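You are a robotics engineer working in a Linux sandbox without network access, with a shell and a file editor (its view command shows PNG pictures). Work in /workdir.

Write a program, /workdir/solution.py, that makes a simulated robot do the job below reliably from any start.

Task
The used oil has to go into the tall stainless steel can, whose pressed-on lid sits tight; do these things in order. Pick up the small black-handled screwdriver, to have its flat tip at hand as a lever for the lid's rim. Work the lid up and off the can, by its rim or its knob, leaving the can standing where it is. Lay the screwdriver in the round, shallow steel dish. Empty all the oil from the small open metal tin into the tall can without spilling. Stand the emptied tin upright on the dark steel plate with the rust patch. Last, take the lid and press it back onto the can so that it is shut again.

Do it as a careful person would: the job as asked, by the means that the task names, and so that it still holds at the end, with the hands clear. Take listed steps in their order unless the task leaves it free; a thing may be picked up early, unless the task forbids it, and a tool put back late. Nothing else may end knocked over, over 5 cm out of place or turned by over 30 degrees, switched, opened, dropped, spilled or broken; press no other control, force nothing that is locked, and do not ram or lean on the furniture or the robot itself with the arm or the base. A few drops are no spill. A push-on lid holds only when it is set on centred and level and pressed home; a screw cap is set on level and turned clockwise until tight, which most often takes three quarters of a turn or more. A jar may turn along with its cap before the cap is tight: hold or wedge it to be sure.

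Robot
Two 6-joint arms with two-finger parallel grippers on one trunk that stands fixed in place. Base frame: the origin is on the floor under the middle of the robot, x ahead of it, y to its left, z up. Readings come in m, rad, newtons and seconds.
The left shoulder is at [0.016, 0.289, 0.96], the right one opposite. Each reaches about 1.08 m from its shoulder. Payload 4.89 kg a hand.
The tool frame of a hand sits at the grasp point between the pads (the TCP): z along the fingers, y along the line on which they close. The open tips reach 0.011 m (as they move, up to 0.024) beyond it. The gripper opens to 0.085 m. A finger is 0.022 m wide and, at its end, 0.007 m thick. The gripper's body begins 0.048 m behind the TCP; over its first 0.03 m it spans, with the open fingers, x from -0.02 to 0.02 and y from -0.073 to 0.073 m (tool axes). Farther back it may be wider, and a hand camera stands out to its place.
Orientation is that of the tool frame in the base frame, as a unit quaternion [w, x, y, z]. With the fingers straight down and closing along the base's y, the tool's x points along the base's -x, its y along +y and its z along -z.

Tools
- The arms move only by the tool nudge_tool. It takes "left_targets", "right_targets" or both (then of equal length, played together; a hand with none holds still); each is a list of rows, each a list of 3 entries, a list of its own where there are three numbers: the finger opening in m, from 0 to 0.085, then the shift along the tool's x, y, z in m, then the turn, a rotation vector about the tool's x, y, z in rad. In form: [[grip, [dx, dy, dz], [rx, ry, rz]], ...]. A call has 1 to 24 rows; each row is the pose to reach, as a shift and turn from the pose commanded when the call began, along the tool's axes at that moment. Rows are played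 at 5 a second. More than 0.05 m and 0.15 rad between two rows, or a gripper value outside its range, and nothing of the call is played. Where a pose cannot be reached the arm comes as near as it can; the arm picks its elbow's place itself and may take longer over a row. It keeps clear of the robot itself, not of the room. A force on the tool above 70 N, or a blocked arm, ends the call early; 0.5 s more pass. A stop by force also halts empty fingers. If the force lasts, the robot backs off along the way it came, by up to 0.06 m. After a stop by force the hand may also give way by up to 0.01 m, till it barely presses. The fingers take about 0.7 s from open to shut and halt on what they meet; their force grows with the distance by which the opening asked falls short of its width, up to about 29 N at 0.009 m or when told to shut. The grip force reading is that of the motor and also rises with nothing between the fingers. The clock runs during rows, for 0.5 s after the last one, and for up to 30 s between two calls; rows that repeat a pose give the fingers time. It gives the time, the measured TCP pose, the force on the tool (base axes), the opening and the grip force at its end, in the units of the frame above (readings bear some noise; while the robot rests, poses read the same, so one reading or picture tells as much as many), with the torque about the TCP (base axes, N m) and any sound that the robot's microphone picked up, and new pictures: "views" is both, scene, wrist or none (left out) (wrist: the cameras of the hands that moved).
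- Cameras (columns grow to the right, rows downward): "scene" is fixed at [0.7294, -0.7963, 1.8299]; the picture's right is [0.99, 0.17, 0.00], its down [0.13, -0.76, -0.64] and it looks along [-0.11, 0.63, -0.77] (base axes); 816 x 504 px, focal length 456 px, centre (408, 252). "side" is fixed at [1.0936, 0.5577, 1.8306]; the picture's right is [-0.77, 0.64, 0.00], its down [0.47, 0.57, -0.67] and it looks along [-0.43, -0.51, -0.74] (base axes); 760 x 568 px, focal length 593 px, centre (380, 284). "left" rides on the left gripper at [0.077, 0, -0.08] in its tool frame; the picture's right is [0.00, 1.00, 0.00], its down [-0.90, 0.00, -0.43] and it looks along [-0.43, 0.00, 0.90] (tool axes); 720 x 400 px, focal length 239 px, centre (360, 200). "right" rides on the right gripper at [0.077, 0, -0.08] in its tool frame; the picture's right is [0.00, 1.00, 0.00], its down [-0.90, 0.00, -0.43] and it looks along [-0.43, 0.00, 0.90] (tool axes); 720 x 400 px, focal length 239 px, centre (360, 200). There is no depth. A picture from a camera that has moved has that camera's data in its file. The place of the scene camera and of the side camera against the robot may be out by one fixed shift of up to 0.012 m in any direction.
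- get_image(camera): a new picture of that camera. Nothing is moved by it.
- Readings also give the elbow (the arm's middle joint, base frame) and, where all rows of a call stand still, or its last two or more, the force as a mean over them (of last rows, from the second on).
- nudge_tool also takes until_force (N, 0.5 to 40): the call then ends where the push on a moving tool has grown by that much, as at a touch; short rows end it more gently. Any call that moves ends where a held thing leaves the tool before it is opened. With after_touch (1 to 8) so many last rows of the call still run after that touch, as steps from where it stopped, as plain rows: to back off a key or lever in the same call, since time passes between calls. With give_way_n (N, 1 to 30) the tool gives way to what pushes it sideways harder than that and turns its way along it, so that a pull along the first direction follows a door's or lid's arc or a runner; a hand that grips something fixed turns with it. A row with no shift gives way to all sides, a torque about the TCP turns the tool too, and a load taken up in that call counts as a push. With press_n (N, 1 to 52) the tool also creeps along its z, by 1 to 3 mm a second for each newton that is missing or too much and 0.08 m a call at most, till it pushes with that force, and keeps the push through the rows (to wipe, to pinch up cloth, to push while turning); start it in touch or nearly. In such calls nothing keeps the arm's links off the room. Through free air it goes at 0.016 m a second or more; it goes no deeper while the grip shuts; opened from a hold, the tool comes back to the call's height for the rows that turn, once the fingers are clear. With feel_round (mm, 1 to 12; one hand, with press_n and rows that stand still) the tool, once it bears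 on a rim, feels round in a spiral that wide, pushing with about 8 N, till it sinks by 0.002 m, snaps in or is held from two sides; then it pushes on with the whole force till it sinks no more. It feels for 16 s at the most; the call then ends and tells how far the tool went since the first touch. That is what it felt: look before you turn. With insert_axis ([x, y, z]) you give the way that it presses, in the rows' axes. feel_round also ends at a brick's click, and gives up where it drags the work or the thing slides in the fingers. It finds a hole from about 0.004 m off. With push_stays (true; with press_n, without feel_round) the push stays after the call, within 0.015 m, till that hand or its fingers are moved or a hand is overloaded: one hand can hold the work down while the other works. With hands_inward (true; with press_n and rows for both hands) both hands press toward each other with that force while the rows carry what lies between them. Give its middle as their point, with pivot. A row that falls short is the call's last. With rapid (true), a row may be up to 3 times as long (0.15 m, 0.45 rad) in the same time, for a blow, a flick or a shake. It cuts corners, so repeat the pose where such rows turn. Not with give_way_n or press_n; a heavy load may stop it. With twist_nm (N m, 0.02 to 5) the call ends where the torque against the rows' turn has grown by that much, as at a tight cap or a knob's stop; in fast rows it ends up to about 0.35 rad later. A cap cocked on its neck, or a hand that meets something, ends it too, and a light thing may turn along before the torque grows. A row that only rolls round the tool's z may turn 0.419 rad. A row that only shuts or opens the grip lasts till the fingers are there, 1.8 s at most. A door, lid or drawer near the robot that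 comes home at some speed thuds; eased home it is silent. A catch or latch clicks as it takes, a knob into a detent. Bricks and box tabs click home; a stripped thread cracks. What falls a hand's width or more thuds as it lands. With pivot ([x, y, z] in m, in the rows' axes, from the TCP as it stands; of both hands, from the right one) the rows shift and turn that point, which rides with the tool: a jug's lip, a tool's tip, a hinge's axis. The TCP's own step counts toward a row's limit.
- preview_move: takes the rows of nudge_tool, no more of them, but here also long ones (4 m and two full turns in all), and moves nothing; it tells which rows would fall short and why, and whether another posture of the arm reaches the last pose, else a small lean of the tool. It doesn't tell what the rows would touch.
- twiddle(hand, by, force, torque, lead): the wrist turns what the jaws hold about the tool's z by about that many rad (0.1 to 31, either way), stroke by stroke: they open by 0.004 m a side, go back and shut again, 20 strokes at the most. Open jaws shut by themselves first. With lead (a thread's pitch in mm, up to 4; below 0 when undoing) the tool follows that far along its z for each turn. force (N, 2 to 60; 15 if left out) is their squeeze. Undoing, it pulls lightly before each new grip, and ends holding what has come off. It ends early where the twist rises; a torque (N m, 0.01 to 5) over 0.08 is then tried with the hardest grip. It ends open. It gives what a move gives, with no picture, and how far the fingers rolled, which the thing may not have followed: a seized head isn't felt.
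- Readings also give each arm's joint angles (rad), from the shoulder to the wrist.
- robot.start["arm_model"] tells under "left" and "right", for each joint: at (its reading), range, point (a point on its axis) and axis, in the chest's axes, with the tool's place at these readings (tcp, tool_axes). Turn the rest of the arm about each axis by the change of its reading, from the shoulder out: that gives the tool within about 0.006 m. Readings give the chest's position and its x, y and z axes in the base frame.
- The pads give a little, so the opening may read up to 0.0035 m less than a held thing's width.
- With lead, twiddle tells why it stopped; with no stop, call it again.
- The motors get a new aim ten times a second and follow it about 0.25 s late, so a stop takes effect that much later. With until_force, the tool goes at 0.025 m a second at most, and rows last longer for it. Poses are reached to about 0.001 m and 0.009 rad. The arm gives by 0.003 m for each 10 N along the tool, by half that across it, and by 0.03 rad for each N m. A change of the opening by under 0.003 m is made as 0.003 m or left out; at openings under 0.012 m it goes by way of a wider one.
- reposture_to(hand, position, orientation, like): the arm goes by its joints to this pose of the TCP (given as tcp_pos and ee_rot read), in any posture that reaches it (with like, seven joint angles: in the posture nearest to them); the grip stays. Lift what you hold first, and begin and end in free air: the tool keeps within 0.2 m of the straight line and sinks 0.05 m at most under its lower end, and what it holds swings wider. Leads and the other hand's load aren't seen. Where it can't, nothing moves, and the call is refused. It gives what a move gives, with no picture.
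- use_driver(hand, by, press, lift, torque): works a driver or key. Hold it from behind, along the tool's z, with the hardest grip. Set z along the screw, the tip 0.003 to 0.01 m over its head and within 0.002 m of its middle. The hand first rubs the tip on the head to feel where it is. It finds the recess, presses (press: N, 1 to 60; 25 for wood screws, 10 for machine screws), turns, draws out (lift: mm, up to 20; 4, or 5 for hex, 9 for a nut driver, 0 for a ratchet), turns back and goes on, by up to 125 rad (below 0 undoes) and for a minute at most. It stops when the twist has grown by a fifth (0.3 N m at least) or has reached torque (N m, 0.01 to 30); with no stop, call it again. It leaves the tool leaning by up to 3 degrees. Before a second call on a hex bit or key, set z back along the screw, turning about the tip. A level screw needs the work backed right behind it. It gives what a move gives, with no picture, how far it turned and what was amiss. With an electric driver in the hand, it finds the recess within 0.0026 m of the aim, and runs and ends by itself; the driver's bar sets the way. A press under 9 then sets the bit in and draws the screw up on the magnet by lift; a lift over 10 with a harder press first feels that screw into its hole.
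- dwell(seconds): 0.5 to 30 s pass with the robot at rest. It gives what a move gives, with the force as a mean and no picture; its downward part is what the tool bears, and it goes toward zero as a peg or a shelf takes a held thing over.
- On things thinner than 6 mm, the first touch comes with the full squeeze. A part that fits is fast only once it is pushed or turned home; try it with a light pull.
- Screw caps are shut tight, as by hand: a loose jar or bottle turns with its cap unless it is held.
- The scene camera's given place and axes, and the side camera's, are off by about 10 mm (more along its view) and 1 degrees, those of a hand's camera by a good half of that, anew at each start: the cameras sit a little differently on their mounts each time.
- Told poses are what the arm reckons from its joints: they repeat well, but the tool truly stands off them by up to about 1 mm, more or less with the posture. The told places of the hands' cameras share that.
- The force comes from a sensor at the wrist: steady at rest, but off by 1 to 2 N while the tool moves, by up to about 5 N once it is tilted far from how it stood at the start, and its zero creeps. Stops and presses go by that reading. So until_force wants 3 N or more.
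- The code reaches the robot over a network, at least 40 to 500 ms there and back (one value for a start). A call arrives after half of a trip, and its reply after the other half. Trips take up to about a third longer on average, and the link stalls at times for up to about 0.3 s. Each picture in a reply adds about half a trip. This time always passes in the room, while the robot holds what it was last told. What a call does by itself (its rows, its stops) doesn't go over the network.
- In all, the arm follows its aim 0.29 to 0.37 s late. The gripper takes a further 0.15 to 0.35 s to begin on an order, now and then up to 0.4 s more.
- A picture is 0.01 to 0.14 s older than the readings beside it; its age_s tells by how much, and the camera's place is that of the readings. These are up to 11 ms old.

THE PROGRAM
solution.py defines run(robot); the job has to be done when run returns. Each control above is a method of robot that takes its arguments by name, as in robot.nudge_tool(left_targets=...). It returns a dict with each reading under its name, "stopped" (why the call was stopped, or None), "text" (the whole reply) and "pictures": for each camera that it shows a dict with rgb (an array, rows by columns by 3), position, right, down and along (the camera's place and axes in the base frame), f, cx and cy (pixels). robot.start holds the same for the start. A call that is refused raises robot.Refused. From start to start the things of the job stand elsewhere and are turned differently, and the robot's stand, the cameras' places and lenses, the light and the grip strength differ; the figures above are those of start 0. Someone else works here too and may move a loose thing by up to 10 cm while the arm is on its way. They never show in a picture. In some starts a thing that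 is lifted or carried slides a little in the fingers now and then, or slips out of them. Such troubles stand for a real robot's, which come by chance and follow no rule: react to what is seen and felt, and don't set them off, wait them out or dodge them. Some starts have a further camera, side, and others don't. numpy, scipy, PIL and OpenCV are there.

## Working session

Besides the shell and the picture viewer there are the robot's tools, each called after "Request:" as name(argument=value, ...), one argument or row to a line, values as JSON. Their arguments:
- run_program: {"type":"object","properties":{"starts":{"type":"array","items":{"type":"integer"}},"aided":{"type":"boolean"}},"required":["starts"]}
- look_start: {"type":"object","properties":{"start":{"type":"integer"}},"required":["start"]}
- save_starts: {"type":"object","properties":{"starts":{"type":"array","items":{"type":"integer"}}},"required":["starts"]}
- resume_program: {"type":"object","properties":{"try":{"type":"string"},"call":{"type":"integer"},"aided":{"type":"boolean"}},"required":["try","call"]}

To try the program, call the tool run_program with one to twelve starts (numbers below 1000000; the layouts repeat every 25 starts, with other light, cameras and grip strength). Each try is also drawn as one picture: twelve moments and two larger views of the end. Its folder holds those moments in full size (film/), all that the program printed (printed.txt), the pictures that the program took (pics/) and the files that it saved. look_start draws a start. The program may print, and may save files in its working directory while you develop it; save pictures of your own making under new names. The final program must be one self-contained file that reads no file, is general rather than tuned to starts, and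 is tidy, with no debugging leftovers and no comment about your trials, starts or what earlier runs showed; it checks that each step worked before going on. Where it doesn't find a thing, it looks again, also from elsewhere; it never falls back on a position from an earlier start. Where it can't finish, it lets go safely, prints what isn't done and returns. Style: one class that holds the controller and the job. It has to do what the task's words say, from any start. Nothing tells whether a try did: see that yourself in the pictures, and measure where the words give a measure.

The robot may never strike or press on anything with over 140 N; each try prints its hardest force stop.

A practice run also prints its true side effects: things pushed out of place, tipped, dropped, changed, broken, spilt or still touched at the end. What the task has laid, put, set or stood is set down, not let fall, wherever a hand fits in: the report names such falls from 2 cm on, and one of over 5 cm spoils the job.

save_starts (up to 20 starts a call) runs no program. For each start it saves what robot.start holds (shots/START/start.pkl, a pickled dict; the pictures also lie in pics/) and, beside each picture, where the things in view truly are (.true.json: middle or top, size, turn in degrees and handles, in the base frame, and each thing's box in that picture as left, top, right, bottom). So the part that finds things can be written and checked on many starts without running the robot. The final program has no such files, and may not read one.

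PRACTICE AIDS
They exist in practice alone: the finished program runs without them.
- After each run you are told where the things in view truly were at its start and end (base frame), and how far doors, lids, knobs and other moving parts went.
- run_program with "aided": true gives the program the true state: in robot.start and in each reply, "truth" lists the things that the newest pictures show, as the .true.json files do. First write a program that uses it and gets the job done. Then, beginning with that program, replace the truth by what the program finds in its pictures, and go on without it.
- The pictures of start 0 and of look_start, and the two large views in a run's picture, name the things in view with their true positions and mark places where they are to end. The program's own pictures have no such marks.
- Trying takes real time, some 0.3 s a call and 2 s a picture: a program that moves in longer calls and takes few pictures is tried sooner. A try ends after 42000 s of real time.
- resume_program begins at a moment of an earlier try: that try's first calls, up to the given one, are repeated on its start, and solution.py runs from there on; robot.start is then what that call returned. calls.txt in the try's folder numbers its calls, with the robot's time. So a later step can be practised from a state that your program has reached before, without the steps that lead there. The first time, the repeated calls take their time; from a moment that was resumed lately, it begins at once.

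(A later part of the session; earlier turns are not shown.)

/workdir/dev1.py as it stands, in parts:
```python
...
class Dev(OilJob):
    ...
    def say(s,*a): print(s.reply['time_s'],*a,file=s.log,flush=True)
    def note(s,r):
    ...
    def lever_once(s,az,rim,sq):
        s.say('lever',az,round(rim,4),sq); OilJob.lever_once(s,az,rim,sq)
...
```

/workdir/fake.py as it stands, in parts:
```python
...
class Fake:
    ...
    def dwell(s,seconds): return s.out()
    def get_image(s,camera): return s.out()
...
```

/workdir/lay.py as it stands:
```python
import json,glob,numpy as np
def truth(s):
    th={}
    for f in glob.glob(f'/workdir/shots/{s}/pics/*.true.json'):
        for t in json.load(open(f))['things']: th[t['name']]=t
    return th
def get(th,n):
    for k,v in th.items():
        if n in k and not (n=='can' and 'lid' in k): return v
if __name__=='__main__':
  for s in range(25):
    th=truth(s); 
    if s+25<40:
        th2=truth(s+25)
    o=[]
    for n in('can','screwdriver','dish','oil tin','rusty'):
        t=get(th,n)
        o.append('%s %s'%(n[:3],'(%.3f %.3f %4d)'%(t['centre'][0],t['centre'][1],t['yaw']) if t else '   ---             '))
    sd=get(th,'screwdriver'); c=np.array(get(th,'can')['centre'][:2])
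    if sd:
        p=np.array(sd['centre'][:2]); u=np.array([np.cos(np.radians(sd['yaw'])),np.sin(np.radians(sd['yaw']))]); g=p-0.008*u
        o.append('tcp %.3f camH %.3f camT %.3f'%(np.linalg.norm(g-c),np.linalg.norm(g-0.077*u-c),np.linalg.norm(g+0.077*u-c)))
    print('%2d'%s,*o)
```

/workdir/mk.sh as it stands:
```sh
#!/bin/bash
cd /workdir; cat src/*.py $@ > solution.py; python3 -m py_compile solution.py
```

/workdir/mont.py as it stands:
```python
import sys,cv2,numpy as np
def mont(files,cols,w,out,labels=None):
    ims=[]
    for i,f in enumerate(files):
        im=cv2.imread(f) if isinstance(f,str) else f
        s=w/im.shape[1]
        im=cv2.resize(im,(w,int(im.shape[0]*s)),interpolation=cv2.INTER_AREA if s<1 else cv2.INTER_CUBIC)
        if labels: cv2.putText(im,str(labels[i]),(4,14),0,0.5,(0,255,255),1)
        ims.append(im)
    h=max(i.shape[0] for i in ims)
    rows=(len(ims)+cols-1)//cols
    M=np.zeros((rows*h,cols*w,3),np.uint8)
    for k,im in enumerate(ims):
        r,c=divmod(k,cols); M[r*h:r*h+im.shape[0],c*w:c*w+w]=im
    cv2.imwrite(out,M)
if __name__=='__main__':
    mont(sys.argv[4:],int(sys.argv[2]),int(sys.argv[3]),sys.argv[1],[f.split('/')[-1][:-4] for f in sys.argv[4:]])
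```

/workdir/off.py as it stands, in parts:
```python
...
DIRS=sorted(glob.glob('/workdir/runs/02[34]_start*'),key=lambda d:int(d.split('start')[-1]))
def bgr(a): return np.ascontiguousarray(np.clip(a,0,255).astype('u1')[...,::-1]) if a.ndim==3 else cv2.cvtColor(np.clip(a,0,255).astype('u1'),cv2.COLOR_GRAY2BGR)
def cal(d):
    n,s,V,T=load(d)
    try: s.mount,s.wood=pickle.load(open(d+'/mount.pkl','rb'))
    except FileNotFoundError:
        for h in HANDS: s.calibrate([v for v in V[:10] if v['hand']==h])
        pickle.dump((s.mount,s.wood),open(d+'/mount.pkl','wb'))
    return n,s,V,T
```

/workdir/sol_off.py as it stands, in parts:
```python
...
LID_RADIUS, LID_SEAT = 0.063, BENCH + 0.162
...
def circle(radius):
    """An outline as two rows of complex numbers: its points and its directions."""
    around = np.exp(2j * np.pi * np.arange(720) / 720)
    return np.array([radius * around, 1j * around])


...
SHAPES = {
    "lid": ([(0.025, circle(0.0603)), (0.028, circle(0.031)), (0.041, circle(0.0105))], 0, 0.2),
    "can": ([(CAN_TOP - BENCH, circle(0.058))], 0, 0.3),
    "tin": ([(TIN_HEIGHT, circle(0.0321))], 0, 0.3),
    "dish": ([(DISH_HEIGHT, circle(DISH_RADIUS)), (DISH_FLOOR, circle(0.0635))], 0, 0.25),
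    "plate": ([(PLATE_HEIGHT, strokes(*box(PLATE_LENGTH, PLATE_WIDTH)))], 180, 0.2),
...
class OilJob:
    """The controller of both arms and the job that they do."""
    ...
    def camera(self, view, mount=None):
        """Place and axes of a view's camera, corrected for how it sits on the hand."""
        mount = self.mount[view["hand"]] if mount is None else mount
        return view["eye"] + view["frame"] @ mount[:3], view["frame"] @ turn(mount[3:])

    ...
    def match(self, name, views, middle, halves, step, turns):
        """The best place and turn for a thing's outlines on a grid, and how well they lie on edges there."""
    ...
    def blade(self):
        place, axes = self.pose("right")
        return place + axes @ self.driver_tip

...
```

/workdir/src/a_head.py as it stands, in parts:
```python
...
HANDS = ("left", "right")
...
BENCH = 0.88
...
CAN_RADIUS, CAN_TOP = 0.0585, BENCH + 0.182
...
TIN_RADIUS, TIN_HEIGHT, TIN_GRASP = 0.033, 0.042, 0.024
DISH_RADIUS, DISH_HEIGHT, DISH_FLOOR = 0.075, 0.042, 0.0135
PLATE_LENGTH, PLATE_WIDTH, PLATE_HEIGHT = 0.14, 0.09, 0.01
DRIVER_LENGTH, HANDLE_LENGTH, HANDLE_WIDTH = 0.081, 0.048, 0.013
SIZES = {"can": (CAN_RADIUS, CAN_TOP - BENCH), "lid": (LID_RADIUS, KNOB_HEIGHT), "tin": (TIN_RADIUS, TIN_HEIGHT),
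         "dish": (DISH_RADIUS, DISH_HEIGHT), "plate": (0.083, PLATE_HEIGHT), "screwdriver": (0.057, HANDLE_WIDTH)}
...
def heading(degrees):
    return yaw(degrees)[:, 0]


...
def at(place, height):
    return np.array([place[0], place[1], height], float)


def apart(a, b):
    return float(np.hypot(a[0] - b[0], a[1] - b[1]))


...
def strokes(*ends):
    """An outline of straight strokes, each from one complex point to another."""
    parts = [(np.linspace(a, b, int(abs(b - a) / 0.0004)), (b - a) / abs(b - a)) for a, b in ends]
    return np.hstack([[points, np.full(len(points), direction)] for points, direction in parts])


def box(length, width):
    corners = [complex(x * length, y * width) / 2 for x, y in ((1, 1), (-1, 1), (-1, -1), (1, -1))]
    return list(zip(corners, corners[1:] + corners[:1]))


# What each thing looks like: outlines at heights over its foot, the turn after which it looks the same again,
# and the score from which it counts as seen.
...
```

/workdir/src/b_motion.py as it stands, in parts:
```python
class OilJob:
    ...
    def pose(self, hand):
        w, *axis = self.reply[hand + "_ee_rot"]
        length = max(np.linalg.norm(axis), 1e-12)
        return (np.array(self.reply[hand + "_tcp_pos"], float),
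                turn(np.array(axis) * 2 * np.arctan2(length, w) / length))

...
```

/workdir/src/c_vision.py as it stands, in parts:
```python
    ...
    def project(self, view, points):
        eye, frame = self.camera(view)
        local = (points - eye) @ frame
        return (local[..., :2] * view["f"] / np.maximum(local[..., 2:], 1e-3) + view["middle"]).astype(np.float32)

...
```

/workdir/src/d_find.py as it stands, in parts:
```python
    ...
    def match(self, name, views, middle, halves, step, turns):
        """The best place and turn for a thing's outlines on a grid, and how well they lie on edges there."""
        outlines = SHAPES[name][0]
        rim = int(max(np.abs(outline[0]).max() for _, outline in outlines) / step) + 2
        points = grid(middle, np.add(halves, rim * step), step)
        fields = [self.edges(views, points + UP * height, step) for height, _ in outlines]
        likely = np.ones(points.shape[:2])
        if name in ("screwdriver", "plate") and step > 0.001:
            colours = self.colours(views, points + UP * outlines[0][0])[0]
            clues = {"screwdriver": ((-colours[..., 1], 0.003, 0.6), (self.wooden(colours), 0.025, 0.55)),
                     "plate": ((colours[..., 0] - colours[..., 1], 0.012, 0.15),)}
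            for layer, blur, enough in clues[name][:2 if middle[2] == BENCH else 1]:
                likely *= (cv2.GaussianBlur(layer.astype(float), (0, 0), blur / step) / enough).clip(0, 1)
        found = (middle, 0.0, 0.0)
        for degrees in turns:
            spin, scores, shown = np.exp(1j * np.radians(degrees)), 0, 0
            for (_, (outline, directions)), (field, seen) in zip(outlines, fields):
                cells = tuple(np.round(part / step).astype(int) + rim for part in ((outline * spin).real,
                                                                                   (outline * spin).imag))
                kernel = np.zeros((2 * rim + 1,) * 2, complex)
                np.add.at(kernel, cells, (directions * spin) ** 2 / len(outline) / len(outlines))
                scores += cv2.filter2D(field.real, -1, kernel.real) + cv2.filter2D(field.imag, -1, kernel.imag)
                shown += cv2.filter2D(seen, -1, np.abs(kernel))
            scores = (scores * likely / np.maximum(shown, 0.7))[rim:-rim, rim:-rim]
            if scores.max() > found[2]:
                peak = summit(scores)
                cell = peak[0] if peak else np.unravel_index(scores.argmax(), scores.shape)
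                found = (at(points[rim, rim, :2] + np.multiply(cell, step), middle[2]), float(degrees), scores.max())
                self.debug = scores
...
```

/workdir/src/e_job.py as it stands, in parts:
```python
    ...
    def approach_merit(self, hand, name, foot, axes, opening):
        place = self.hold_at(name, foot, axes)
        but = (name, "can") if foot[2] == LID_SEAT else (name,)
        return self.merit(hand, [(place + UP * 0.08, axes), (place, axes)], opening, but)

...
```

```bash
cd /workdir && cat > t2.py <<'E'
from off import *
import sol_off
R={'sh':(0.025,0.0603),'rec':(0.028,0.031),'knob':(0.041,0.0105),'bead':(-0.002,0.0625),'foot':(-0.160,0.0585)}
base=OilJob.trust
for ex in (2,1,0):
  def trust(s,view,points,seen,ex=ex):
    return base(s,view,points,seen)*np.linalg.norm(s.camera(view)[0]-points,axis=2)**(2-ex)
  OilJob.trust=trust; res={}
  for d in DIRS:
    n,s,V,T=cal(d); M={}
    for k,(h,r) in R.items():
        SHAPES['lid']=([(h,circle(r))],0,0); s.match('lid',V,np.array([0.74,0,LID_SEAT]),(0.24,0.68),0.002,[0]); M[k]=s.debug
    c=T['lid']['centre']; i,j=int(round((c[0]-0.5)/0.002)),int(round((c[1]+0.68)/0.002))
    for w in ((1,0,0,0,0),(1,1,0,0,0),(2,1,0,1,0),(2,1,0,1,1),(4,2,1,2,0),(4,2,1,2,2)):
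        m=sum(a*M[k] for a,k in zip(w,R))/sum(w); t=m[i-2:i+3,j-2:j+3].max(); cv2.circle(m,(j,i),8,0,-1); res.setdefault(w,[]).append((t,t/m.max()))
  for w,r in res.items(): r=np.array(r); print(ex,w,'score min %.2f ratio min %.2f med %.2f'%(r[:,0].min(),r[:,1].min(),np.median(r[:,1])))
E
time python3 t2.py
```

```text
2 (1, 0, 0, 0, 0) score min 0.35 ratio min 1.47 med 1.87
2 (1, 1, 0, 0, 0) score min 0.27 ratio min 1.32 med 1.83
2 (2, 1, 0, 1, 0) score min 0.27 ratio min 1.54 med 2.17
2 (2, 1, 0, 1, 1) score min 0.24 ratio min 1.74 med 2.27
2 (4, 2, 1, 2, 0) score min 0.26 ratio min 1.71 med 2.36
2 (4, 2, 1, 2, 2) score min 0.24 ratio min 1.91 med 2.34
1 (1, 0, 0, 0, 0) score min 0.34 ratio min 1.40 med 1.86
1 (1, 1, 0, 0, 0) score min 0.26 ratio min 1.31 med 1.79
1 (2, 1, 0, 1, 0) score min 0.26 ratio min 1.49 med 2.10
1 (2, 1, 0, 1, 1) score min 0.24 ratio min 1.69 med 2.28
1 (4, 2, 1, 2, 0) score min 0.26 ratio min 1.65 med 2.31
1 (4, 2, 1, 2, 2) score min 0.24 ratio min 1.85 med 2.40
0 (1, 0, 0, 0, 0) score min 0.32 ratio min 1.31 med 1.79
0 (1, 1, 0, 0, 0) score min 0.25 ratio min 1.28 med 1.75
0 (2, 1, 0, 1, 0) score min 0.25 ratio min 1.43 med 2.00
0 (2, 1, 0, 1, 1) score min 0.23 ratio min 1.63 med 2.22
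0 (4, 2, 1, 2, 0) score min 0.25 ratio min 1.59 med 2.20
0 (4, 2, 1, 2, 2) score min 0.23 ratio min 1.78 med 2.46
real	1m5.989s
user	1m7.386s
sys	0m1.180s
```

```bash
cd /workdir && python3 - <<'E'
s=open('src/a_head.py').read()
a=s.index('# What each thing looks like')
s=s[:a]+'''# What each thing looks like: its outlines (height over its foot, weight, line), the turn after which it looks the
# same again, and the score from which it counts as seen.
SHAPES = {
    "lid": ([(0.025, 0.45, circle(0.0603)), (0.028, 0.22, circle(0.031)), (0.041, 0.11, circle(0.0105)),
             (-0.001, 0.22, circle(0.0625))], 0, 0.2),
    "can": ([(CAN_TOP - BENCH, 1, circle(0.058))], 0, 0.3),
    "tin": ([(TIN_HEIGHT, 1, circle(0.0321))], 0, 0.3),
    "dish": ([(DISH_HEIGHT, 0.5, circle(DISH_RADIUS)), (DISH_FLOOR, 0.5, circle(0.0635))], 0, 0.25),
    "plate": ([(PLATE_HEIGHT, 1, strokes(*box(PLATE_LENGTH, PLATE_WIDTH)))], 180, 0.2),
    "screwdriver": ([(HANDLE_WIDTH / 2, 1, strokes(*box(HANDLE_LENGTH, HANDLE_WIDTH), *(
        (HANDLE_LENGTH / 2 + side, DRIVER_LENGTH - HANDLE_LENGTH / 2 + side) for side in (-0.002j, 0.002j))))],
        360, 0.35)}


'''
open('src/a_head.py','w').write(s)
s=open('src/d_find.py').read()
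s=s.replace("for _, outline in outlines)","for *_, outline in outlines)").replace("for height, _ in outlines]","for height, *_ in outlines]")
s=s.replace("for (_, (outline, directions)), (field, seen)","for (_, weight, (outline, directions)), (field, seen)").replace("** 2 / len(outline) / len(outlines))","** 2 * weight / len(outline))")
open('src/d_find.py','w').write(s)
E
./mk.sh dev1.py
```

```text
(no output)
```

Request:
run_program(
  starts=[11],
  aided=true,
)

```text
start 11: the program ran to its end; ended at 211 s after 102 calls; force stops 0; side effects: none; picture: runs/027_start11/film.png
truly, at the start (base frame, m): small screwdriver middle [0.701, -0.187, 0.886], turned -60.0 degrees; stainless rag can middle [0.736, -0.017, 0.971], turned 35.0 degrees; steel parts dish middle [0.744, -0.345, 0.901], turned 11.0 degrees; open oil tin middle [0.696, 0.154, 0.901], turned 155.0 degrees; rusty steel plate middle [0.749, 0.507, 0.885], turned -95.0 degrees; rag can lid middle [0.736, -0.017, 1.064], turned 35.0 degrees
truly, at the end (base frame, m): small screwdriver middle [0.667, -0.457, 0.886], turned 16.0 degrees; stainless rag can middle [0.739, -0.019, 0.971], turned 38.0 degrees; steel parts dish middle [0.744, -0.345, 0.901], turned 11.0 degrees; open oil tin middle [0.696, 0.154, 0.901], turned 155.0 degrees; rusty steel plate middle [0.749, 0.507, 0.885], turned -95.0 degrees; rag can lid middle [0.72, 0.321, 0.902], turned 62.0 degrees; aluminium workpiece middle [0.58, -0.715, 1.023], turned -90.0 degrees; vice jaw middle [0.568, -0.713, 0.955], slid to -0.0004 (shut -0.036, open 0.07); vice handle middle [0.474, -0.712, 0.933], turned to -39.4 degrees (shut 0.0, open 360.0); vice tommy bar middle [0.471, -0.67, 0.882], slid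 to -0.0 (shut 0.0, open 0.132)
truly, parts that move: vice jaw slides from -36 (shut) to 70 (open) mm: -0.4 at the start, -0.4 to -0.4 on the way, -0.4 at the end; vice handle turns from 0 (shut) to 360 (open) degrees: -39.4 at the start, -39.4 to -39.4 on the way, -39.4 at the end; vice tommy bar slides from 0 (shut) to 132 (open) mm: -0 at the start, -0 to -0 on the way, -0 at the end
Trouble with laying the screwdriver in the dish: there is no safe way to reach into the dish.
Trouble with laying the screwdriver in the dish: there is no safe way to reach into the dish.
Trouble with laying the screwdriver in the dish: there is no safe way to reach into the dish.
Trouble with laying the screwdriver in the dish: there is no safe way to reach into the dish.
Trouble with laying the screwdriver in the dish: there is no safe way to reach into the dish.
Not done: laying the screwdriver in the dish, pouring the oil, standing the tin on the plate, shutting the can.
```

```bash
cd /workdir && cat > last.sh <<'E'
#!/bin/bash
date; for D in $(ls -d runs/* | tail -${1:-1}); do echo "== $D"; cat $D/log.txt 2>/dev/null| cut -c1-170; done
E
./last.sh
```

```text
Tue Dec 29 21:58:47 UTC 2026
== runs/027_start11
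30.3 see 9 lid [ 0.7355 -0.0173  1.042 ] 0.0 score 0.35 err [-0.5 -0.3] 
30.3 see 9 tin [0.6967 0.153  0.88  ] 0.0 score 0.59 err [ 0.7 -1. ] 
30.3 see 9 dish [ 0.7454 -0.3472  0.88  ] 0.0 score 0.53 err [ 1.4 -2.2] 
30.3 see 9 plate [0.7485 0.5047 0.88  ] 85.0 score 0.52 err [-0.5 -2.3] 
30.3 see 9 screwdriver [ 0.694  -0.1737  0.88  ] 299.0 score 0.61 err [ 1.3 -1. ] -1
55.1 see 10 screwdriver [ 0.6932 -0.1739  0.88  ] 299.0 score 0.52 err [ 0.4 -1.1] -1
61.3     Fz right 0.7
63.2 took screwdriver [ 0.6974 -0.1811  0.9051] 0.0128 F0 0.7
79.9 see 11 lid [ 0.7359 -0.0178  1.042 ] 0.0 score 0.39 err [-0.1 -0.8] 
89.6 lever 120 1.0413 0.007
96.0     ['heard: pop']
115.0 see 12 lid [ 0.7393 -0.0198  1.042 ] 0.0 score 0.47 err [ 0.3 -0.8] 
120.6     Fz left 0.6
122.5 took lid [ 0.7317 -0.0157  1.094 ] 0.0225 F0 0.6
125.3     Fz left -1.1
140.5 let go lid [0.72 0.32 0.88] dz -1.1 [-0.9 -0.5  0.9]
152.3 see 13 dish [ 0.7454 -0.346   0.88  ] 0.0 score 0.53 err [ 1.4 -1. ] 
161.8 see 14 dish [ 0.745  -0.3459  0.88  ] 0.0 score 0.56 err [ 1.  -0.9] 
171.3 see 15 dish [ 0.7453 -0.3459  0.88  ] 0.0 score 0.54 err [ 1.3 -0.9] 
180.9 see 16 dish [ 0.7453 -0.346   0.88  ] 0.0 score 0.55 err [ 1.3 -1. ] 
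190.3 see 17 dish [ 0.745  -0.3458  0.88  ] 0.0 score 0.55 err [ 1.  -0.8] 
204.4 let go screwdriver [ 0.66 -0.46  0.88] dz 0.2 [-0.8  0.4  2. ]
```

```bash
cd /workdir && python3 - <<'E'
s=open('src/e_job.py').read()
s=s.replace('''        but = (name, "can") if foot[2] == LID_SEAT else (name,)
''','''        but = [name] + [other for other, there in self.places.items() if apart(there, foot) < 0.6 * SIZES[other][0]]
''')
open('src/e_job.py','w').write(s)
E
./mk.sh dev1.py
```

```text
(no output)
```

Request:
run_program(
  starts=[11,5],
  aided=true,
)

```text
start 11: the program ran to its end; ended at 452 s after 201 calls; force stops 0; side effects: none; picture: runs/028_start11/film.png
truly, at the start (base frame, m): small screwdriver middle [0.701, -0.187, 0.886], turned -60.0 degrees; stainless rag can middle [0.736, -0.017, 0.971], turned 35.0 degrees; steel parts dish middle [0.744, -0.345, 0.901], turned 11.0 degrees; open oil tin middle [0.696, 0.154, 0.901], turned 155.0 degrees; rusty steel plate middle [0.749, 0.507, 0.885], turned -95.0 degrees; rag can lid middle [0.736, -0.017, 1.064], turned 35.0 degrees
truly, at the end (base frame, m): small screwdriver middle [0.745, -0.345, 0.9], turned 6.0 degrees; stainless rag can middle [0.741, -0.023, 0.971], turned 43.0 degrees; steel parts dish middle [0.744, -0.345, 0.901], turned 11.0 degrees; open oil tin middle [0.747, 0.508, 0.911], turned -175.0 degrees; rusty steel plate middle [0.749, 0.507, 0.885], turned -95.0 degrees; rag can lid middle [0.741, -0.023, 1.064], turned 42.0 degrees; aluminium workpiece middle [0.58, -0.715, 1.023], turned -90.0 degrees; vice jaw middle [0.568, -0.713, 0.955], slid to -0.0004 (shut -0.036, open 0.07); vice handle middle [0.474, -0.712, 0.933], turned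 to -39.4 degrees (shut 0.0, open 360.0); vice tommy bar middle [0.471, -0.67, 0.882], slid to -0.0 (shut 0.0, open 0.132)
truly, parts that move: vice jaw slides from -36 (shut) to 70 (open) mm: -0.4 at the start, -0.4 to -0.4 on the way, -0.4 at the end; vice handle turns from 0 (shut) to 360 (open) degrees: -39.4 at the start, -39.4 to -39.4 on the way, -39.4 at the end; vice tommy bar slides from 0 (shut) to 132 (open) mm: -0 at the start, -0 to -0 on the way, -0 at the end
Trouble with taking the lid off: the lid is still fast.
The job is done.

start 5: the program ran to its end; ended at 417 s after 180 calls; force stops 0; side effects: none; picture: runs/028_start5/film.png
truly, at the start (base frame, m): small screwdriver middle [0.578, -0.289, 0.886], turned -85.0 degrees; stainless rag can middle [0.649, -0.092, 0.971], turned 47.0 degrees; steel parts dish middle [0.686, -0.28, 0.901], turned 81.0 degrees; open oil tin middle [0.674, 0.133, 0.901], turned 49.0 degrees; rusty steel plate middle [0.624, 0.413, 0.885], turned 42.0 degrees; rag can lid middle [0.649, -0.092, 1.064], turned 47.0 degrees
truly, at the end (base frame, m): small screwdriver middle [0.69, -0.283, 0.901], turned -167.0 degrees; stainless rag can middle [0.651, -0.094, 0.971], turned 39.0 degrees; steel parts dish middle [0.686, -0.28, 0.901], turned 81.0 degrees; open oil tin middle [0.623, 0.413, 0.911], turned 74.0 degrees; rusty steel plate middle [0.624, 0.413, 0.885], turned 42.0 degrees; rag can lid middle [0.651, -0.094, 1.064], turned 67.0 degrees; aluminium workpiece middle [0.53, -0.815, 1.023], turned -90.0 degrees
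Trouble with picking up the screwdriver: the fingers met something on the way to the screwdriver.
Trouble with picking up the screwdriver: the fingers met something on the way to the screwdriver.
Trouble with picking up the screwdriver: the fingers met something on the way to the screwdriver.
Trouble with taking the lid off: the left hand did not get where it was sent.
The job is done.
```

```bash
cd /workdir && ./last.sh 2
```

```text
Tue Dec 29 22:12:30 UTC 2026
== runs/028_start11
30.3 see 9 lid [ 0.7358 -0.0175  1.042 ] 0.0 score 0.35 err [-0.2 -0.5] 
30.3 see 9 tin [0.6972 0.153  0.88  ] 0.0 score 0.55 err [ 1.2 -1. ] 
30.3 see 9 dish [ 0.745  -0.3476  0.88  ] 0.0 score 0.53 err [ 1.  -2.6] 
30.3 see 9 plate [0.7486 0.5048 0.88  ] 85.0 score 0.52 err [-0.4 -2.2] 
30.3 see 9 screwdriver [ 0.694 -0.174  0.88 ] 299.0 score 0.61 err [ 1.3 -1.3] -1
54.7 see 10 screwdriver [ 0.6936 -0.1741  0.88  ] 299.0 score 0.56 err [ 0.9 -1.4] -1
60.8     Fz right 0.7
62.7 took screwdriver [ 0.6979 -0.1809  0.9054] 0.0128 F0 0.7
79.5 see 11 lid [ 0.7357 -0.0179  1.042 ] 0.0 score 0.40 err [-0.3 -0.9] 
88.9 lever 120 1.0416 0.007
95.4     ['heard: pop']
96.7     ['heard: snap']
101.0 lever 120 1.0416 0.008
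118.0 lever 120 1.0416 0.009
135.2 lever 120 1.0416 0.011
141.6     ['heard: pop']
142.8     ['heard: snap']
169.5 see 12 lid [ 0.7416 -0.021   1.042 ] 0.0 score 0.38 err [-0.4 -1. ] 
179.0 lever 120 1.0426 0.007
196.5 lever 120 1.0426 0.008
202.8     ['heard: pop']
221.7 see 13 lid [ 0.7459 -0.0249  1.042 ] 0.0 score 0.47 err [-0.1 -0.9] 
227.4     Fz left 0.0
229.4 took lid [ 0.7392 -0.0206  1.094 ] 0.0225 F0 0.0
232.2     Fz left -1.1
247.4 let go lid [0.72 0.32 0.88] dz -1.0 [-0.1 -0.8  0.7]
259.2 see 14 dish [ 0.7453 -0.3456  0.88  ] 0.0 score 0.53 err [ 1.3 -0.6] 
267.9 let go screwdriver [ 0.7373 -0.3465  0.8935] dz 0.9 [-0.4 -0.1  2.7]
277.6 see 15 screwdriver [ 0.73   -0.3478  0.8935] 6.0 score 0.58 err [ 1.4 -1.1] 0
288.9 see 16 tin [0.6978 0.1518 0.88  ] 0.0 score 0.45 err [ 1.8 -2.2] 
295.6     Fz left -0.9
298.2 took tin [0.6978 0.1527 0.9045] 0.0655 F0 -0.9
305.2 see 17 can [ 0.7438 -0.0239  0.88  ] 0.0 score 0.79 err [-1.2 -0.9] 
342.0 oil 0.0
358.2 see 19 plate [0.749  0.5066 0.88  ] 85.0 score 0.60 err [-0.  -0.4] 
372.1 let go tin [0.749  0.5066 0.89  ] dz 0.6 [-0.9 -1.1  0.7]
380.9 see 20 tin [0.748  0.5078 0.89  ] 0.0 score 0.73 err [ 1.  -0.2] 
391.4 see 21 can [ 0.7418 -0.0235  0.88  ] 0.0 score 0.77 err [-3.2 -0.5] 
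396.6 see 22 lid [0.7196 0.3201 0.88  ] 0.0 score 0.38 err [-0.4 -0.9] 
402.4     Fz left 0.0
404.3 took lid [0.7114 0.3215 0.9316] 0.0225 F0 0.0
418.0     Fz left -1.4
440.3     ['heard: snap']
443.2 let go lid [ 0.7418 -0.0235  1.042 ] dz 0.7 [ 1.4 -4.5  5.3]
== runs/028_start5
31.7 see 9 lid [ 0.6497 -0.0927  1.042 ] 0.0 score 0.41 err [ 0.7 -0.7] 
31.7 see 9 tin [0.6727 0.133  0.88  ] 0.0 score 0.65 err [-1.3  0. ] 
31.7 see 9 dish [ 0.6862 -0.2807  0.88  ] 0.0 score 0.59 err [ 0.2 -0.7] 
31.7 see 9 plate [0.6226 0.4117 0.88  ] 42.0 score 0.42 err [-1.4 -1.3] 
31.7 see 9 screwdriver [ 0.5764 -0.273   0.88  ] 275.0 score 0.64 err [-0.1 -0.4] 0
50.2 see 10 screwdriver [ 0.5763 -0.2721  0.88  ] 276.0 score 0.54 err [-0.3  0.4] 1
72.9 see 11 screwdriver [ 0.576  -0.2722  0.88  ] 275.0 score 0.61 err [-0.6  0.4] 0
92.5 see 12 screwdriver [ 0.5763 -0.273   0.88  ] 276.0 score 0.55 err [-0.2 -0.4] 1
111.4 see 13 screwdriver [ 0.5766 -0.2734  0.88  ] 276.0 score 0.49 err [ 0.  -0.9] 1
117.3     Fz right 0.5
119.0 took screwdriver [ 0.5729 -0.2822  0.9075] 0.0127 F0 0.5
135.4 see 14 lid [ 0.6472 -0.0917  1.042 ] 0.0 score 0.41 err [-1.8  0.3] 
145.1 lever 120 1.0421 0.007
150.4     ['heard: pop']
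151.7     ['heard: snap']
156.0 lever 120 1.0421 0.008
162.4     ['heard: pop']
180.6 see 15 lid [ 0.6494 -0.0951  1.042 ] 0.0 score 0.42 err [-1.6 -0.1] 
186.4     Fz left -1.5
188.4 took lid [ 0.6435 -0.0892  1.0936] 0.0228 F0 -1.5
191.2     Fz left -3.4
215.7 let go lid [0.82 0.04 0.88] dz -1.4 [-0.3 -0.4  0.8]
228.4 see 16 dish [ 0.6874 -0.2803  0.88  ] 0.0 score 0.50 err [ 1.4 -0.3] 
243.4 let go screwdriver [ 0.6952 -0.2785  0.8935] dz 5.9 [ 0.2  0.2 -0.8]
253.5 see 17 screwdriver [ 0.7078 -0.2796  0.8935] 193.0 score 0.48 err [ 1.7 -0.3] 0
264.9 see 18 tin [0.6733 0.1335 0.88  ] 0.0 score 0.40 err [-0.7  0.5] 
271.7     Fz left -1.6
274.4 took tin [0.6739 0.1341 0.9044] 0.0657 F0 -1.6
283.2 see 19 can [ 0.6496 -0.095   0.88  ] 0.0 score 0.80 err [-0.4  0. ] 
320.4 oil 0.0
336.8 see 21 plate [0.6221 0.4128 0.88  ] 42.0 score 0.56 err [-1.9 -0.2] 
350.8 let go tin [0.6221 0.4128 0.89  ] dz 0.6 [ 0.   0.8 -0.3]
359.9 see 22 tin [0.6225 0.4134 0.89  ] 0.0 score 0.72 err [-0.5  0.4] 
370.5 see 23 can [ 0.6454 -0.0918  0.88  ] 0.0 score 0.67 err [-4.6  3.2] 
375.2 see 24 lid [0.8188 0.0407 0.88  ] 0.0 score 0.37 err [-2.2 -0.3] 
381.1     Fz left -1.4
383.0 took lid [0.8107 0.0446 0.9316] 0.0224 F0 -1.4
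395.5     Fz left -2.1
397.9     STOP stopped in row 2 (left hand): it sank and bears again, or is held from two sides; the commanded pose is now the measured one
405.3     ['heard: snap']
408.2 let go lid [ 0.6454 -0.0918  1.042 ] dz -0.1 [0.4 2.5 0.2]
```

```bash
cd /workdir && head -c 600 runs/028_start5/calls.txt; echo; awk '{print substr($0,1,150)}' runs/028_start5/calls.txt | sed -n '96,112p'; echo; awk '{print substr($0,1,150)}' runs/028_start11/calls.txt | sed -n '40,70p;186,202p'
```

```text
1 3.0 s nudge_tool
2 4.2 s dwell
3 4.5 s get_image
4 5.9 s dwell
5 6.2 s get_image
6 8.8 s nudge_tool
7 10.1 s dwell
8 10.4 s get_image
9 11.8 s dwell
10 12.0 s get_image
11 16.2 s nudge_tool
12 17.4 s dwell
13 17.8 s get_image
14 19.2 s dwell
15 19.5 s get_image
16 22.6 s nudge_tool
17 23.9 s dwell
18 24.1 s get_image
19 25.7 s dwell
20 26.0 s get_image
21 28.8 s nudge_tool
22 30.0 s dwell
23 30.3 s get_image
24 31.7 s dwell
25 32.0 s get_image
26 48.9 s nudge_tool
27 50.2 s dwell
28 50.5 s get_image
29 52.5 s nudge_tool
30 54.8 s nudge_tool
31 56.3 s nudge_tool
32 61.3 s nudge_tool
33 66.7 s
96 206.4 s nudge_tool
97 210.8 s nudge_tool
98 213.1 s nudge_tool
99 215.7 s nudge_tool
100 217.6 s nudge_tool
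101 219.4 s nudge_tool
102 223.8 s nudge_tool
103 227.1 s nudge_tool
104 228.4 s dwell
105 228.6 s get_image
106 232.5 s nudge_tool
107 234.8 s nudge_tool
108 237.0 s nudge_tool
109 238.2 s nudge_tool
110 239.7 s nudge_tool
111 240.8 s nudge_tool
112 242.2 s nudge_tool

40 83.1 s nudge_tool
41 84.6 s nudge_tool
42 87.2 s nudge_tool
43 88.9 s nudge_tool
44 90.8 s nudge_tool
45 92.3 s nudge_tool
46 94.0 s nudge_tool
47 95.4 s nudge_tool
48 96.7 s nudge_tool
49 98.8 s nudge_tool
50 101.0 s nudge_tool
51 102.7 s nudge_tool
52 104.2 s nudge_tool
53 106.0 s nudge_tool
54 107.3 s nudge_tool
55 108.6 s nudge_tool
56 109.9 s nudge_tool
57 111.2 s nudge_tool
58 112.5 s nudge_tool
59 113.8 s nudge_tool
60 115.9 s nudge_tool
61 118.0 s nudge_tool
62 119.7 s nudge_tool
63 121.2 s nudge_tool
64 122.9 s nudge_tool
65 124.3 s nudge_tool
66 125.6 s nudge_tool
67 126.9 s nudge_tool
68 128.3 s nudge_tool
69 129.6 s nudge_tool
70 131.1 s nudge_tool
186 402.4 s dwell
187 404.3 s nudge_tool
188 405.8 s nudge_tool
189 407.8 s nudge_tool
190 413.6 s nudge_tool
191 416.7 s nudge_tool
192 418.0 s dwell
193 420.3 s nudge_tool
194 439.0 s nudge_tool
195 440.3 s nudge_tool
196 441.7 s nudge_tool
197 443.2 s nudge_tool
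198 445.8 s nudge_tool
199 447.5 s nudge_tool
200 451.0 s nudge_tool
201 452.1 s nudge_tool
```

```bash
cd /workdir && cat > t2.py <<'E'
from off import *
ims=[];L=[]
for d,ks in (('runs/028_start11',(17,21,13)),('runs/028_start5',(19,23,15))):
    n,s,V,T=cal(d)
    for k in ks:
        v=V[k]; im=bgr(v['rgb']); c=v['truth']['can']['centre']; th=np.arange(0,360,8)*np.pi/180
        for r,z in ((0.058,1.062),):
            for p in s.project(v,np.c_[c[0]+r*np.cos(th),c[1]+r*np.sin(th),z+0*th]): cv2.circle(im,tuple(int(round(x)) for x in p),1,(0,255,0),-1)
        ims.append(im[:300,160:560]); L.append(f'{n}:{k}')
mont(ims,3,520,'v/a.png',L)
E
python3 t2.py
```

```text
(no output)
```

View /workdir/v/a.png

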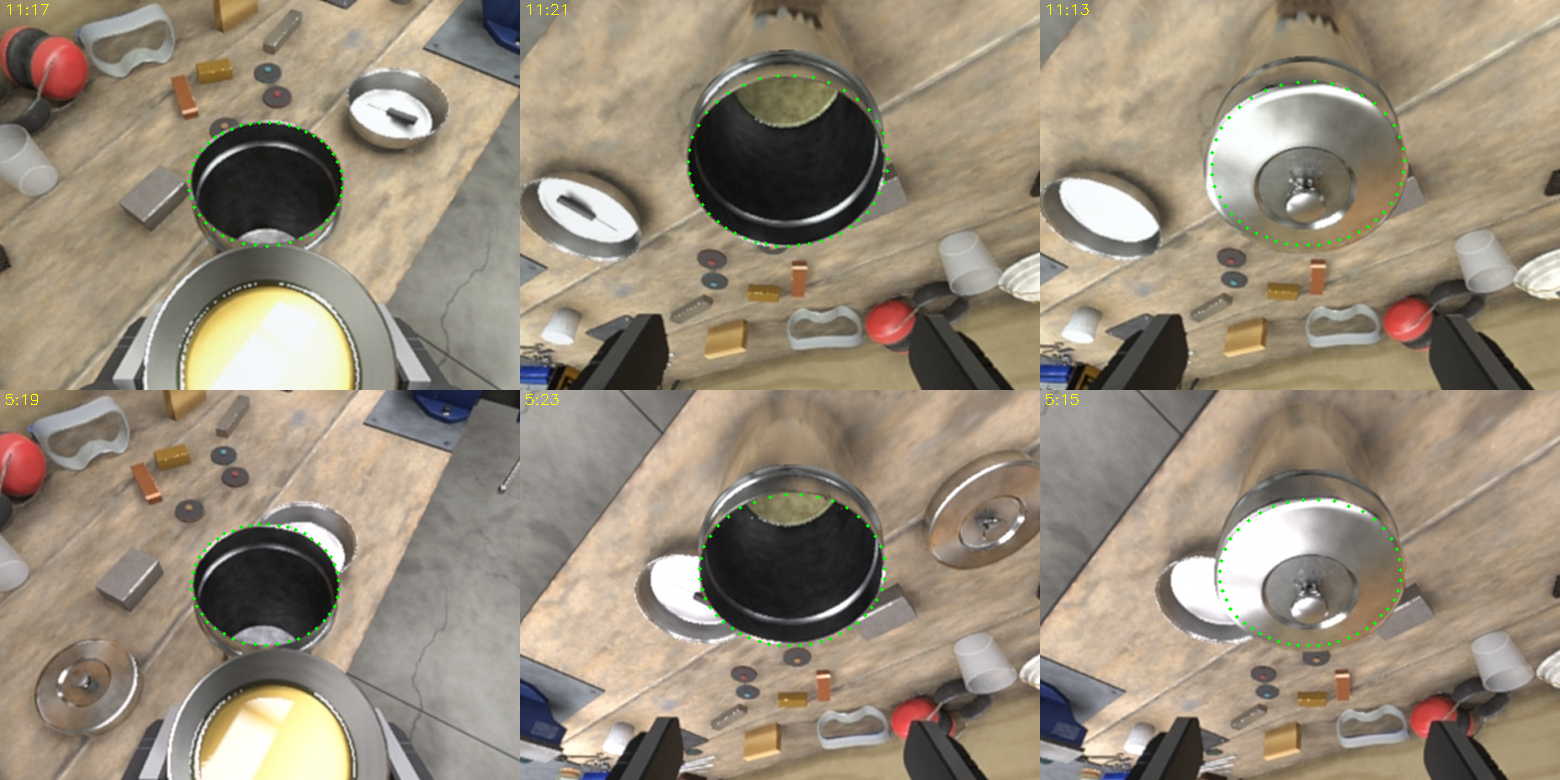

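```bash
cd /workdir && cat > scan.py <<'E'
from off import *
from scipy.ndimage import maximum_filter
name=sys.argv[1]; dirs=sys.argv[2:]
zs,rs={'can':(np.arange(0.14,0.19,0.0005),np.arange(0.045,0.07,0.00025)),'lid':(np.arange(-0.006,0.048,0.0005),np.arange(0.005,0.07,0.00025)),'tin':(np.arange(-0.004,0.05,0.0005),np.arange(0.02,0.04,0.00025))}[name]
M=0;N=0; th=np.arange(90)*2*np.pi/90
for d in dirs:
    n,s,V,T=cal(d)
    for v in V:
        if not v['tag'] or v['tag'][0]!=name: continue
        t=v['truth'][name]; c=t['centre']; Z=zs[:,None,None]+v['tag'][1][2]; R=rs[None,:,None]
        P=np.stack(np.broadcast_arrays(c[0]+R*np.cos(th),c[1]+R*np.sin(th),Z),-1).reshape(len(zs)*len(rs),90,3)
        g=cv2.GaussianBlur(np.log(v['rgb']+20),(0,0),0.7); gy,gx=np.gradient(g,axis=(0,1)); sl=gy-1j*gx; F=(sl**2).mean(2)/((abs(sl)**2).mean(2)+0.12**2)
        a=s.project(v,P); t=s.project(v,P+0.001*np.c_[-np.sin(th),np.cos(th),0*th])-a; t=t[...,0]+1j*t[...,1]; t/=abs(t)+1e-9
        f=cv2.remap(F.real.astype('f4'),a,None,1)+1j*cv2.remap(F.imag.astype('f4'),a,None,1)
        M=M+(f*np.conj(t**2)).real.mean(1).reshape(len(zs),len(rs)); N+=1
M/=N; print(N)
for i,j in np.argwhere((maximum_filter(M,7)==M)&(M>0.2)): print(name,round(zs[i],4),round(rs[j],4),M[i,j].round(2))
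E
python3 scan.py can runs/028*; python3 scan.py lid runs/028*; python3 scan.py tin runs/028*
cat > e15.py <<'E'
class Lev(Dev):
    def play(s,paths,**k):
        st=OilJob.play(s,paths,**k); u=heading(120); v=heading(210); o=[]
        for h in ('right','left'):
            f=np.array(s.reply[h+'_ft_force'])-s.f0[h]; p=s.blade() if h=='right' else s.pose(h)[0]; e=s.pose(h)[0]-s.aimed[h][0]
            o+=['%s u%6.1f v%5.1f z%7.1f e%5.1f %4.1f F %5.1f %5.1f %5.1f |'%(h[0],(p-s.c)@u*1e3,(p-s.c)@v*1e3,p[2]*1e3,e@u*1e3,e[2]*1e3,f@u,f@v,f[2])]
        if s.see:
            s.note(s.robot.get_image(camera='scene')); c=np.array(s.tr['can']['centre'])-s.c; l=np.array(s.tr['lid']['centre'])-s.c
            o+=['can %.0f %.0f z%.0f t%d lid z%.0f t%d'%(c@u*1e3,c@v*1e3,c[2]*1e3,s.tr['can']['tilt'],l[2]*1e3,s.tr['lid']['tilt'])]
            d=s.tr['screwdriver']; o+=['drv z%.0f t%d'%((d['centre'][2]-s.pose('right')[0][2])*1e3,d['tilt'])]
        s.say(*o); return st
def begin(robot,see=True):
    s=Lev(robot); s.see=see; s.opening['right']=0.0; s.held['right']='screwdriver'
    s.note(robot.get_image(camera='scene')); s.c=np.array(s.tr['can']['centre']); s.places['can']=at(s.c,BENCH)
    R=s.pose('right')[1]; s.driver_tip=np.array([0.0485*np.sign(R[:,0]@heading(120)),0,0.0185]); s.note(robot.dwell(seconds=0.5)); s.f0={h:np.array(s.reply[h+'_ft_force']) for h in HANDS}
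    return s
E
cat > e16.py <<'E'
def run(robot):
    s=begin(robot)
    for sq in (0.008,0.009): s.lever_once(120,1.0416,sq)
E
./mk.sh dev1.py e15.py e16.py
```

```text
4
can 0.155 0.0565 0.48
can 0.161 0.0575 0.49
can 0.166 0.0535 0.47
can 0.1805 0.0573 0.65
can 0.1885 0.0498 0.31
7
lid 0.0235 0.0603 0.27
lid 0.024 0.029 0.28
lid 0.0285 0.031 0.32
lid 0.0415 0.0115 0.23
4
tin 0.003 0.0348 0.21
tin 0.0145 0.0293 0.45
tin 0.039 0.0233 0.21
tin 0.0445 0.0233 0.2
tin 0.0455 0.0318 0.4
```

Request:
resume_program(
  try="028_start11",
  call=50,
  aided=true,
)

```text
start 11: the program ran to its end; ended at 133 s after 32 calls; force stops 0; side effects: small driver is still touched; picture: runs/029_start11/film.png
truly, at the start (base frame, m): small screwdriver middle [0.701, -0.187, 0.886], turned -60.0 degrees; stainless rag can middle [0.736, -0.017, 0.971], turned 35.0 degrees; steel parts dish middle [0.744, -0.345, 0.901], turned 11.0 degrees; open oil tin middle [0.696, 0.154, 0.901], turned 155.0 degrees; rusty steel plate middle [0.749, 0.507, 0.885], turned -95.0 degrees; rag can lid middle [0.736, -0.017, 1.064], turned 35.0 degrees
truly, at the end (base frame, m): small screwdriver middle [0.789, -0.112, 1.033], turned 120.0 degrees; stainless rag can middle [0.741, -0.02, 0.971], turned 38.0 degrees; steel parts dish middle [0.744, -0.345, 0.901], turned 11.0 degrees; open oil tin middle [0.696, 0.154, 0.901], turned 155.0 degrees; rusty steel plate middle [0.749, 0.507, 0.885], turned -95.0 degrees; rag can lid middle [0.741, -0.021, 1.065], turned 37.0 degrees; coarse buffing disc middle [0.945, -0.175, 0.885], turned -90.0 degrees; rough steel block middle [0.93, -0.01, 0.895], turned -90.0 degrees; medium buffing disc middle [0.922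, -0.285, 0.885], turned -90.0 degrees; tarnished copper bar middle [1.045, -0.188, 0.888], turned -33.0 degrees; fine buffing disc middle [0.972, -0.325, 0.885], turned -90.0 degrees; tarnished brass block middle [1.045, -0.265, 0.89], turned -128.0 degrees; bright steel plate middle [0.925, 0.325, 0.886], turned -101.0 degrees; plastic rinsing cup middle [1.105, 0.07, 0.918], turned -90.0 degrees; tarnished steel bar middle [1.015, -0.43, 0.889], turned -82.0 degrees; oil brush middle [1.055, 0.25, 0.886], turned -107.0 degrees
truly, parts that move: vice jaw slides from -36 (shut) to 70 (open) mm: -0.4 at the start, -0.4 to -0.4 on the way, -0.4 at the end; vice handle turns from 0 (shut) to 360 (open) degrees: -39.4 at the start, -39.4 to -39.4 on the way, -39.4 at the end; vice tommy bar slides from 0 (shut) to 132 (open) mm: -0 at the start, -0 to -0 on the way, -0 at the end
```

```bash
cd /workdir && ./last.sh
```

```text
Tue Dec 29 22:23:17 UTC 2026
== runs/029_start11
102.6 lever 120 1.0416 0.008
104.3 r u -58.3 v  2.4 z 1036.3 e  0.0  0.0 F  -0.1  -1.1   0.5 | l u  51.7 v  1.0 z 1032.5 e  0.0  0.0 F   2.5  -0.5   0.4 | can 0 0 z0 t0 lid z94 t0 drv z-8 t66
106.2 r u -58.6 v  2.4 z 1040.5 e -0.3 -0.9 F   0.3   0.2  -2.9 | l u  51.5 v  0.8 z 1032.4 e -0.2 -0.1 F   1.5  -0.5   0.5 | can 0 0 z0 t0 lid z94 t0 drv z-7 t66
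108.2 r u -59.5 v  1.8 z 1040.8 e -8.7 -0.3 F -22.1  -1.0  -1.9 | l u  49.9 v  0.5 z 1032.0 e  6.2  1.5 F  22.7   0.7   3.0 | can -1 -0 z0 t0 lid z94 t0 drv z-7 t66
109.9 r u -59.2 v  1.7 z 1040.8 e -8.4 -0.2 F -22.0  -0.6  -1.8 | l u  50.0 v  0.4 z 1032.0 e  6.3  1.5 F  22.9   0.1   3.0 | can -1 -1 z0 t0 lid z94 t0 drv z-8 t66
109.9     ['heard: pop']
111.7 r u -59.2 v  1.7 z 1040.8 e -8.4 -0.2 F -23.0  -0.6  -0.9 | l u  50.1 v  0.4 z 1032.0 e  6.4  1.5 F  22.9   0.4   2.5 | can -1 -1 z0 t0 lid z93 t1 drv z-9 t66
114.2 r u -59.3 v  2.7 z 1041.3 e -0.5 -0.1 F  -2.8  -0.2  -0.8 | l u  50.6 v  0.8 z 1035.0 e  0.5 -1.0 F   3.9   1.4  -1.5 | can 0 0 z0 t0 lid z95 t0 drv z-8 t66
116.1 r u -59.6 v  2.2 z 1045.7 e -0.9 -0.7 F  -2.6  -0.6  -0.2 | l u  50.4 v  0.5 z 1039.6 e  0.3 -1.4 F   4.4   1.6  -1.8 | can -1 1 z0 t0 lid z99 t0 drv z-8 t66
118.5 r u -65.1 v  2.9 z 1036.0 e  0.6  0.2 F   0.3  -0.5  -0.2 | l u  56.6 v  0.6 z 1032.2 e -0.5 -0.3 F   0.1   0.3   1.1 | can -1 -1 z0 t0 lid z94 t0 drv z-8 t66
118.5 lever 120 1.0416 0.009
120.6 r u -59.1 v  2.9 z 1035.1 e  0.0  0.0 F  -1.0  -0.7   1.4 | l u  50.8 v  0.6 z 1032.5 e  0.0  0.0 F   1.9   0.3   0.3 | can -1 -1 z0 t0 lid z94 t0 drv z-7 t66
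122.4 r u -59.4 v  2.7 z 1042.0 e -0.3  0.2 F   0.2  -0.1  -0.7 | l u  50.8 v  0.7 z 1032.4 e  0.0 -0.1 F   1.3   0.7   0.2 | can -1 -1 z0 t0 lid z95 t0 drv z-7 t66
124.5 r u -60.2 v  2.7 z 1041.9 e -9.7  0.4 F -24.3   0.7  -0.2 | l u  48.9 v -0.1 z 1031.9 e  7.1  1.4 F  24.5   1.7   2.3 | can -2 -1 z0 t0 lid z95 t0 drv z-8 t66
126.2 r u -60.1 v  2.6 z 1041.9 e -9.5  0.6 F -22.4  -0.6  -0.5 | l u  48.8 v -0.0 z 1031.9 e  7.0  1.4 F  24.8   2.4   2.6 | can -2 -1 z0 t0 lid z95 t0 drv z-8 t66
128.7 r u -59.9 v  4.3 z 1041.8 e -0.3  0.1 F  -2.0  -0.2  -0.7 | l u  49.5 v  0.3 z 1035.1 e  0.6 -0.9 F   3.6   0.5  -1.0 | can -1 -0 z0 t0 lid z95 t0 drv z-8 t66
130.5 r u -60.3 v  4.0 z 1046.2 e -0.7 -0.4 F  -3.7  -0.5  -1.1 | l u  49.4 v  0.4 z 1039.9 e  0.6 -1.1 F   4.7   0.4  -1.0 | can -1 -0 z0 t0 lid z99 t0 drv z-7 t66
133.0 r u -66.2 v  3.9 z 1036.9 e  0.4  0.6 F  -0.3   0.2   1.1 | l u  55.4 v  0.4 z 1032.0 e -0.4 -0.5 F   1.2  -0.2   0.8 | can -2 -1 z0 t0 lid z94 t0 drv z-7 t66
```

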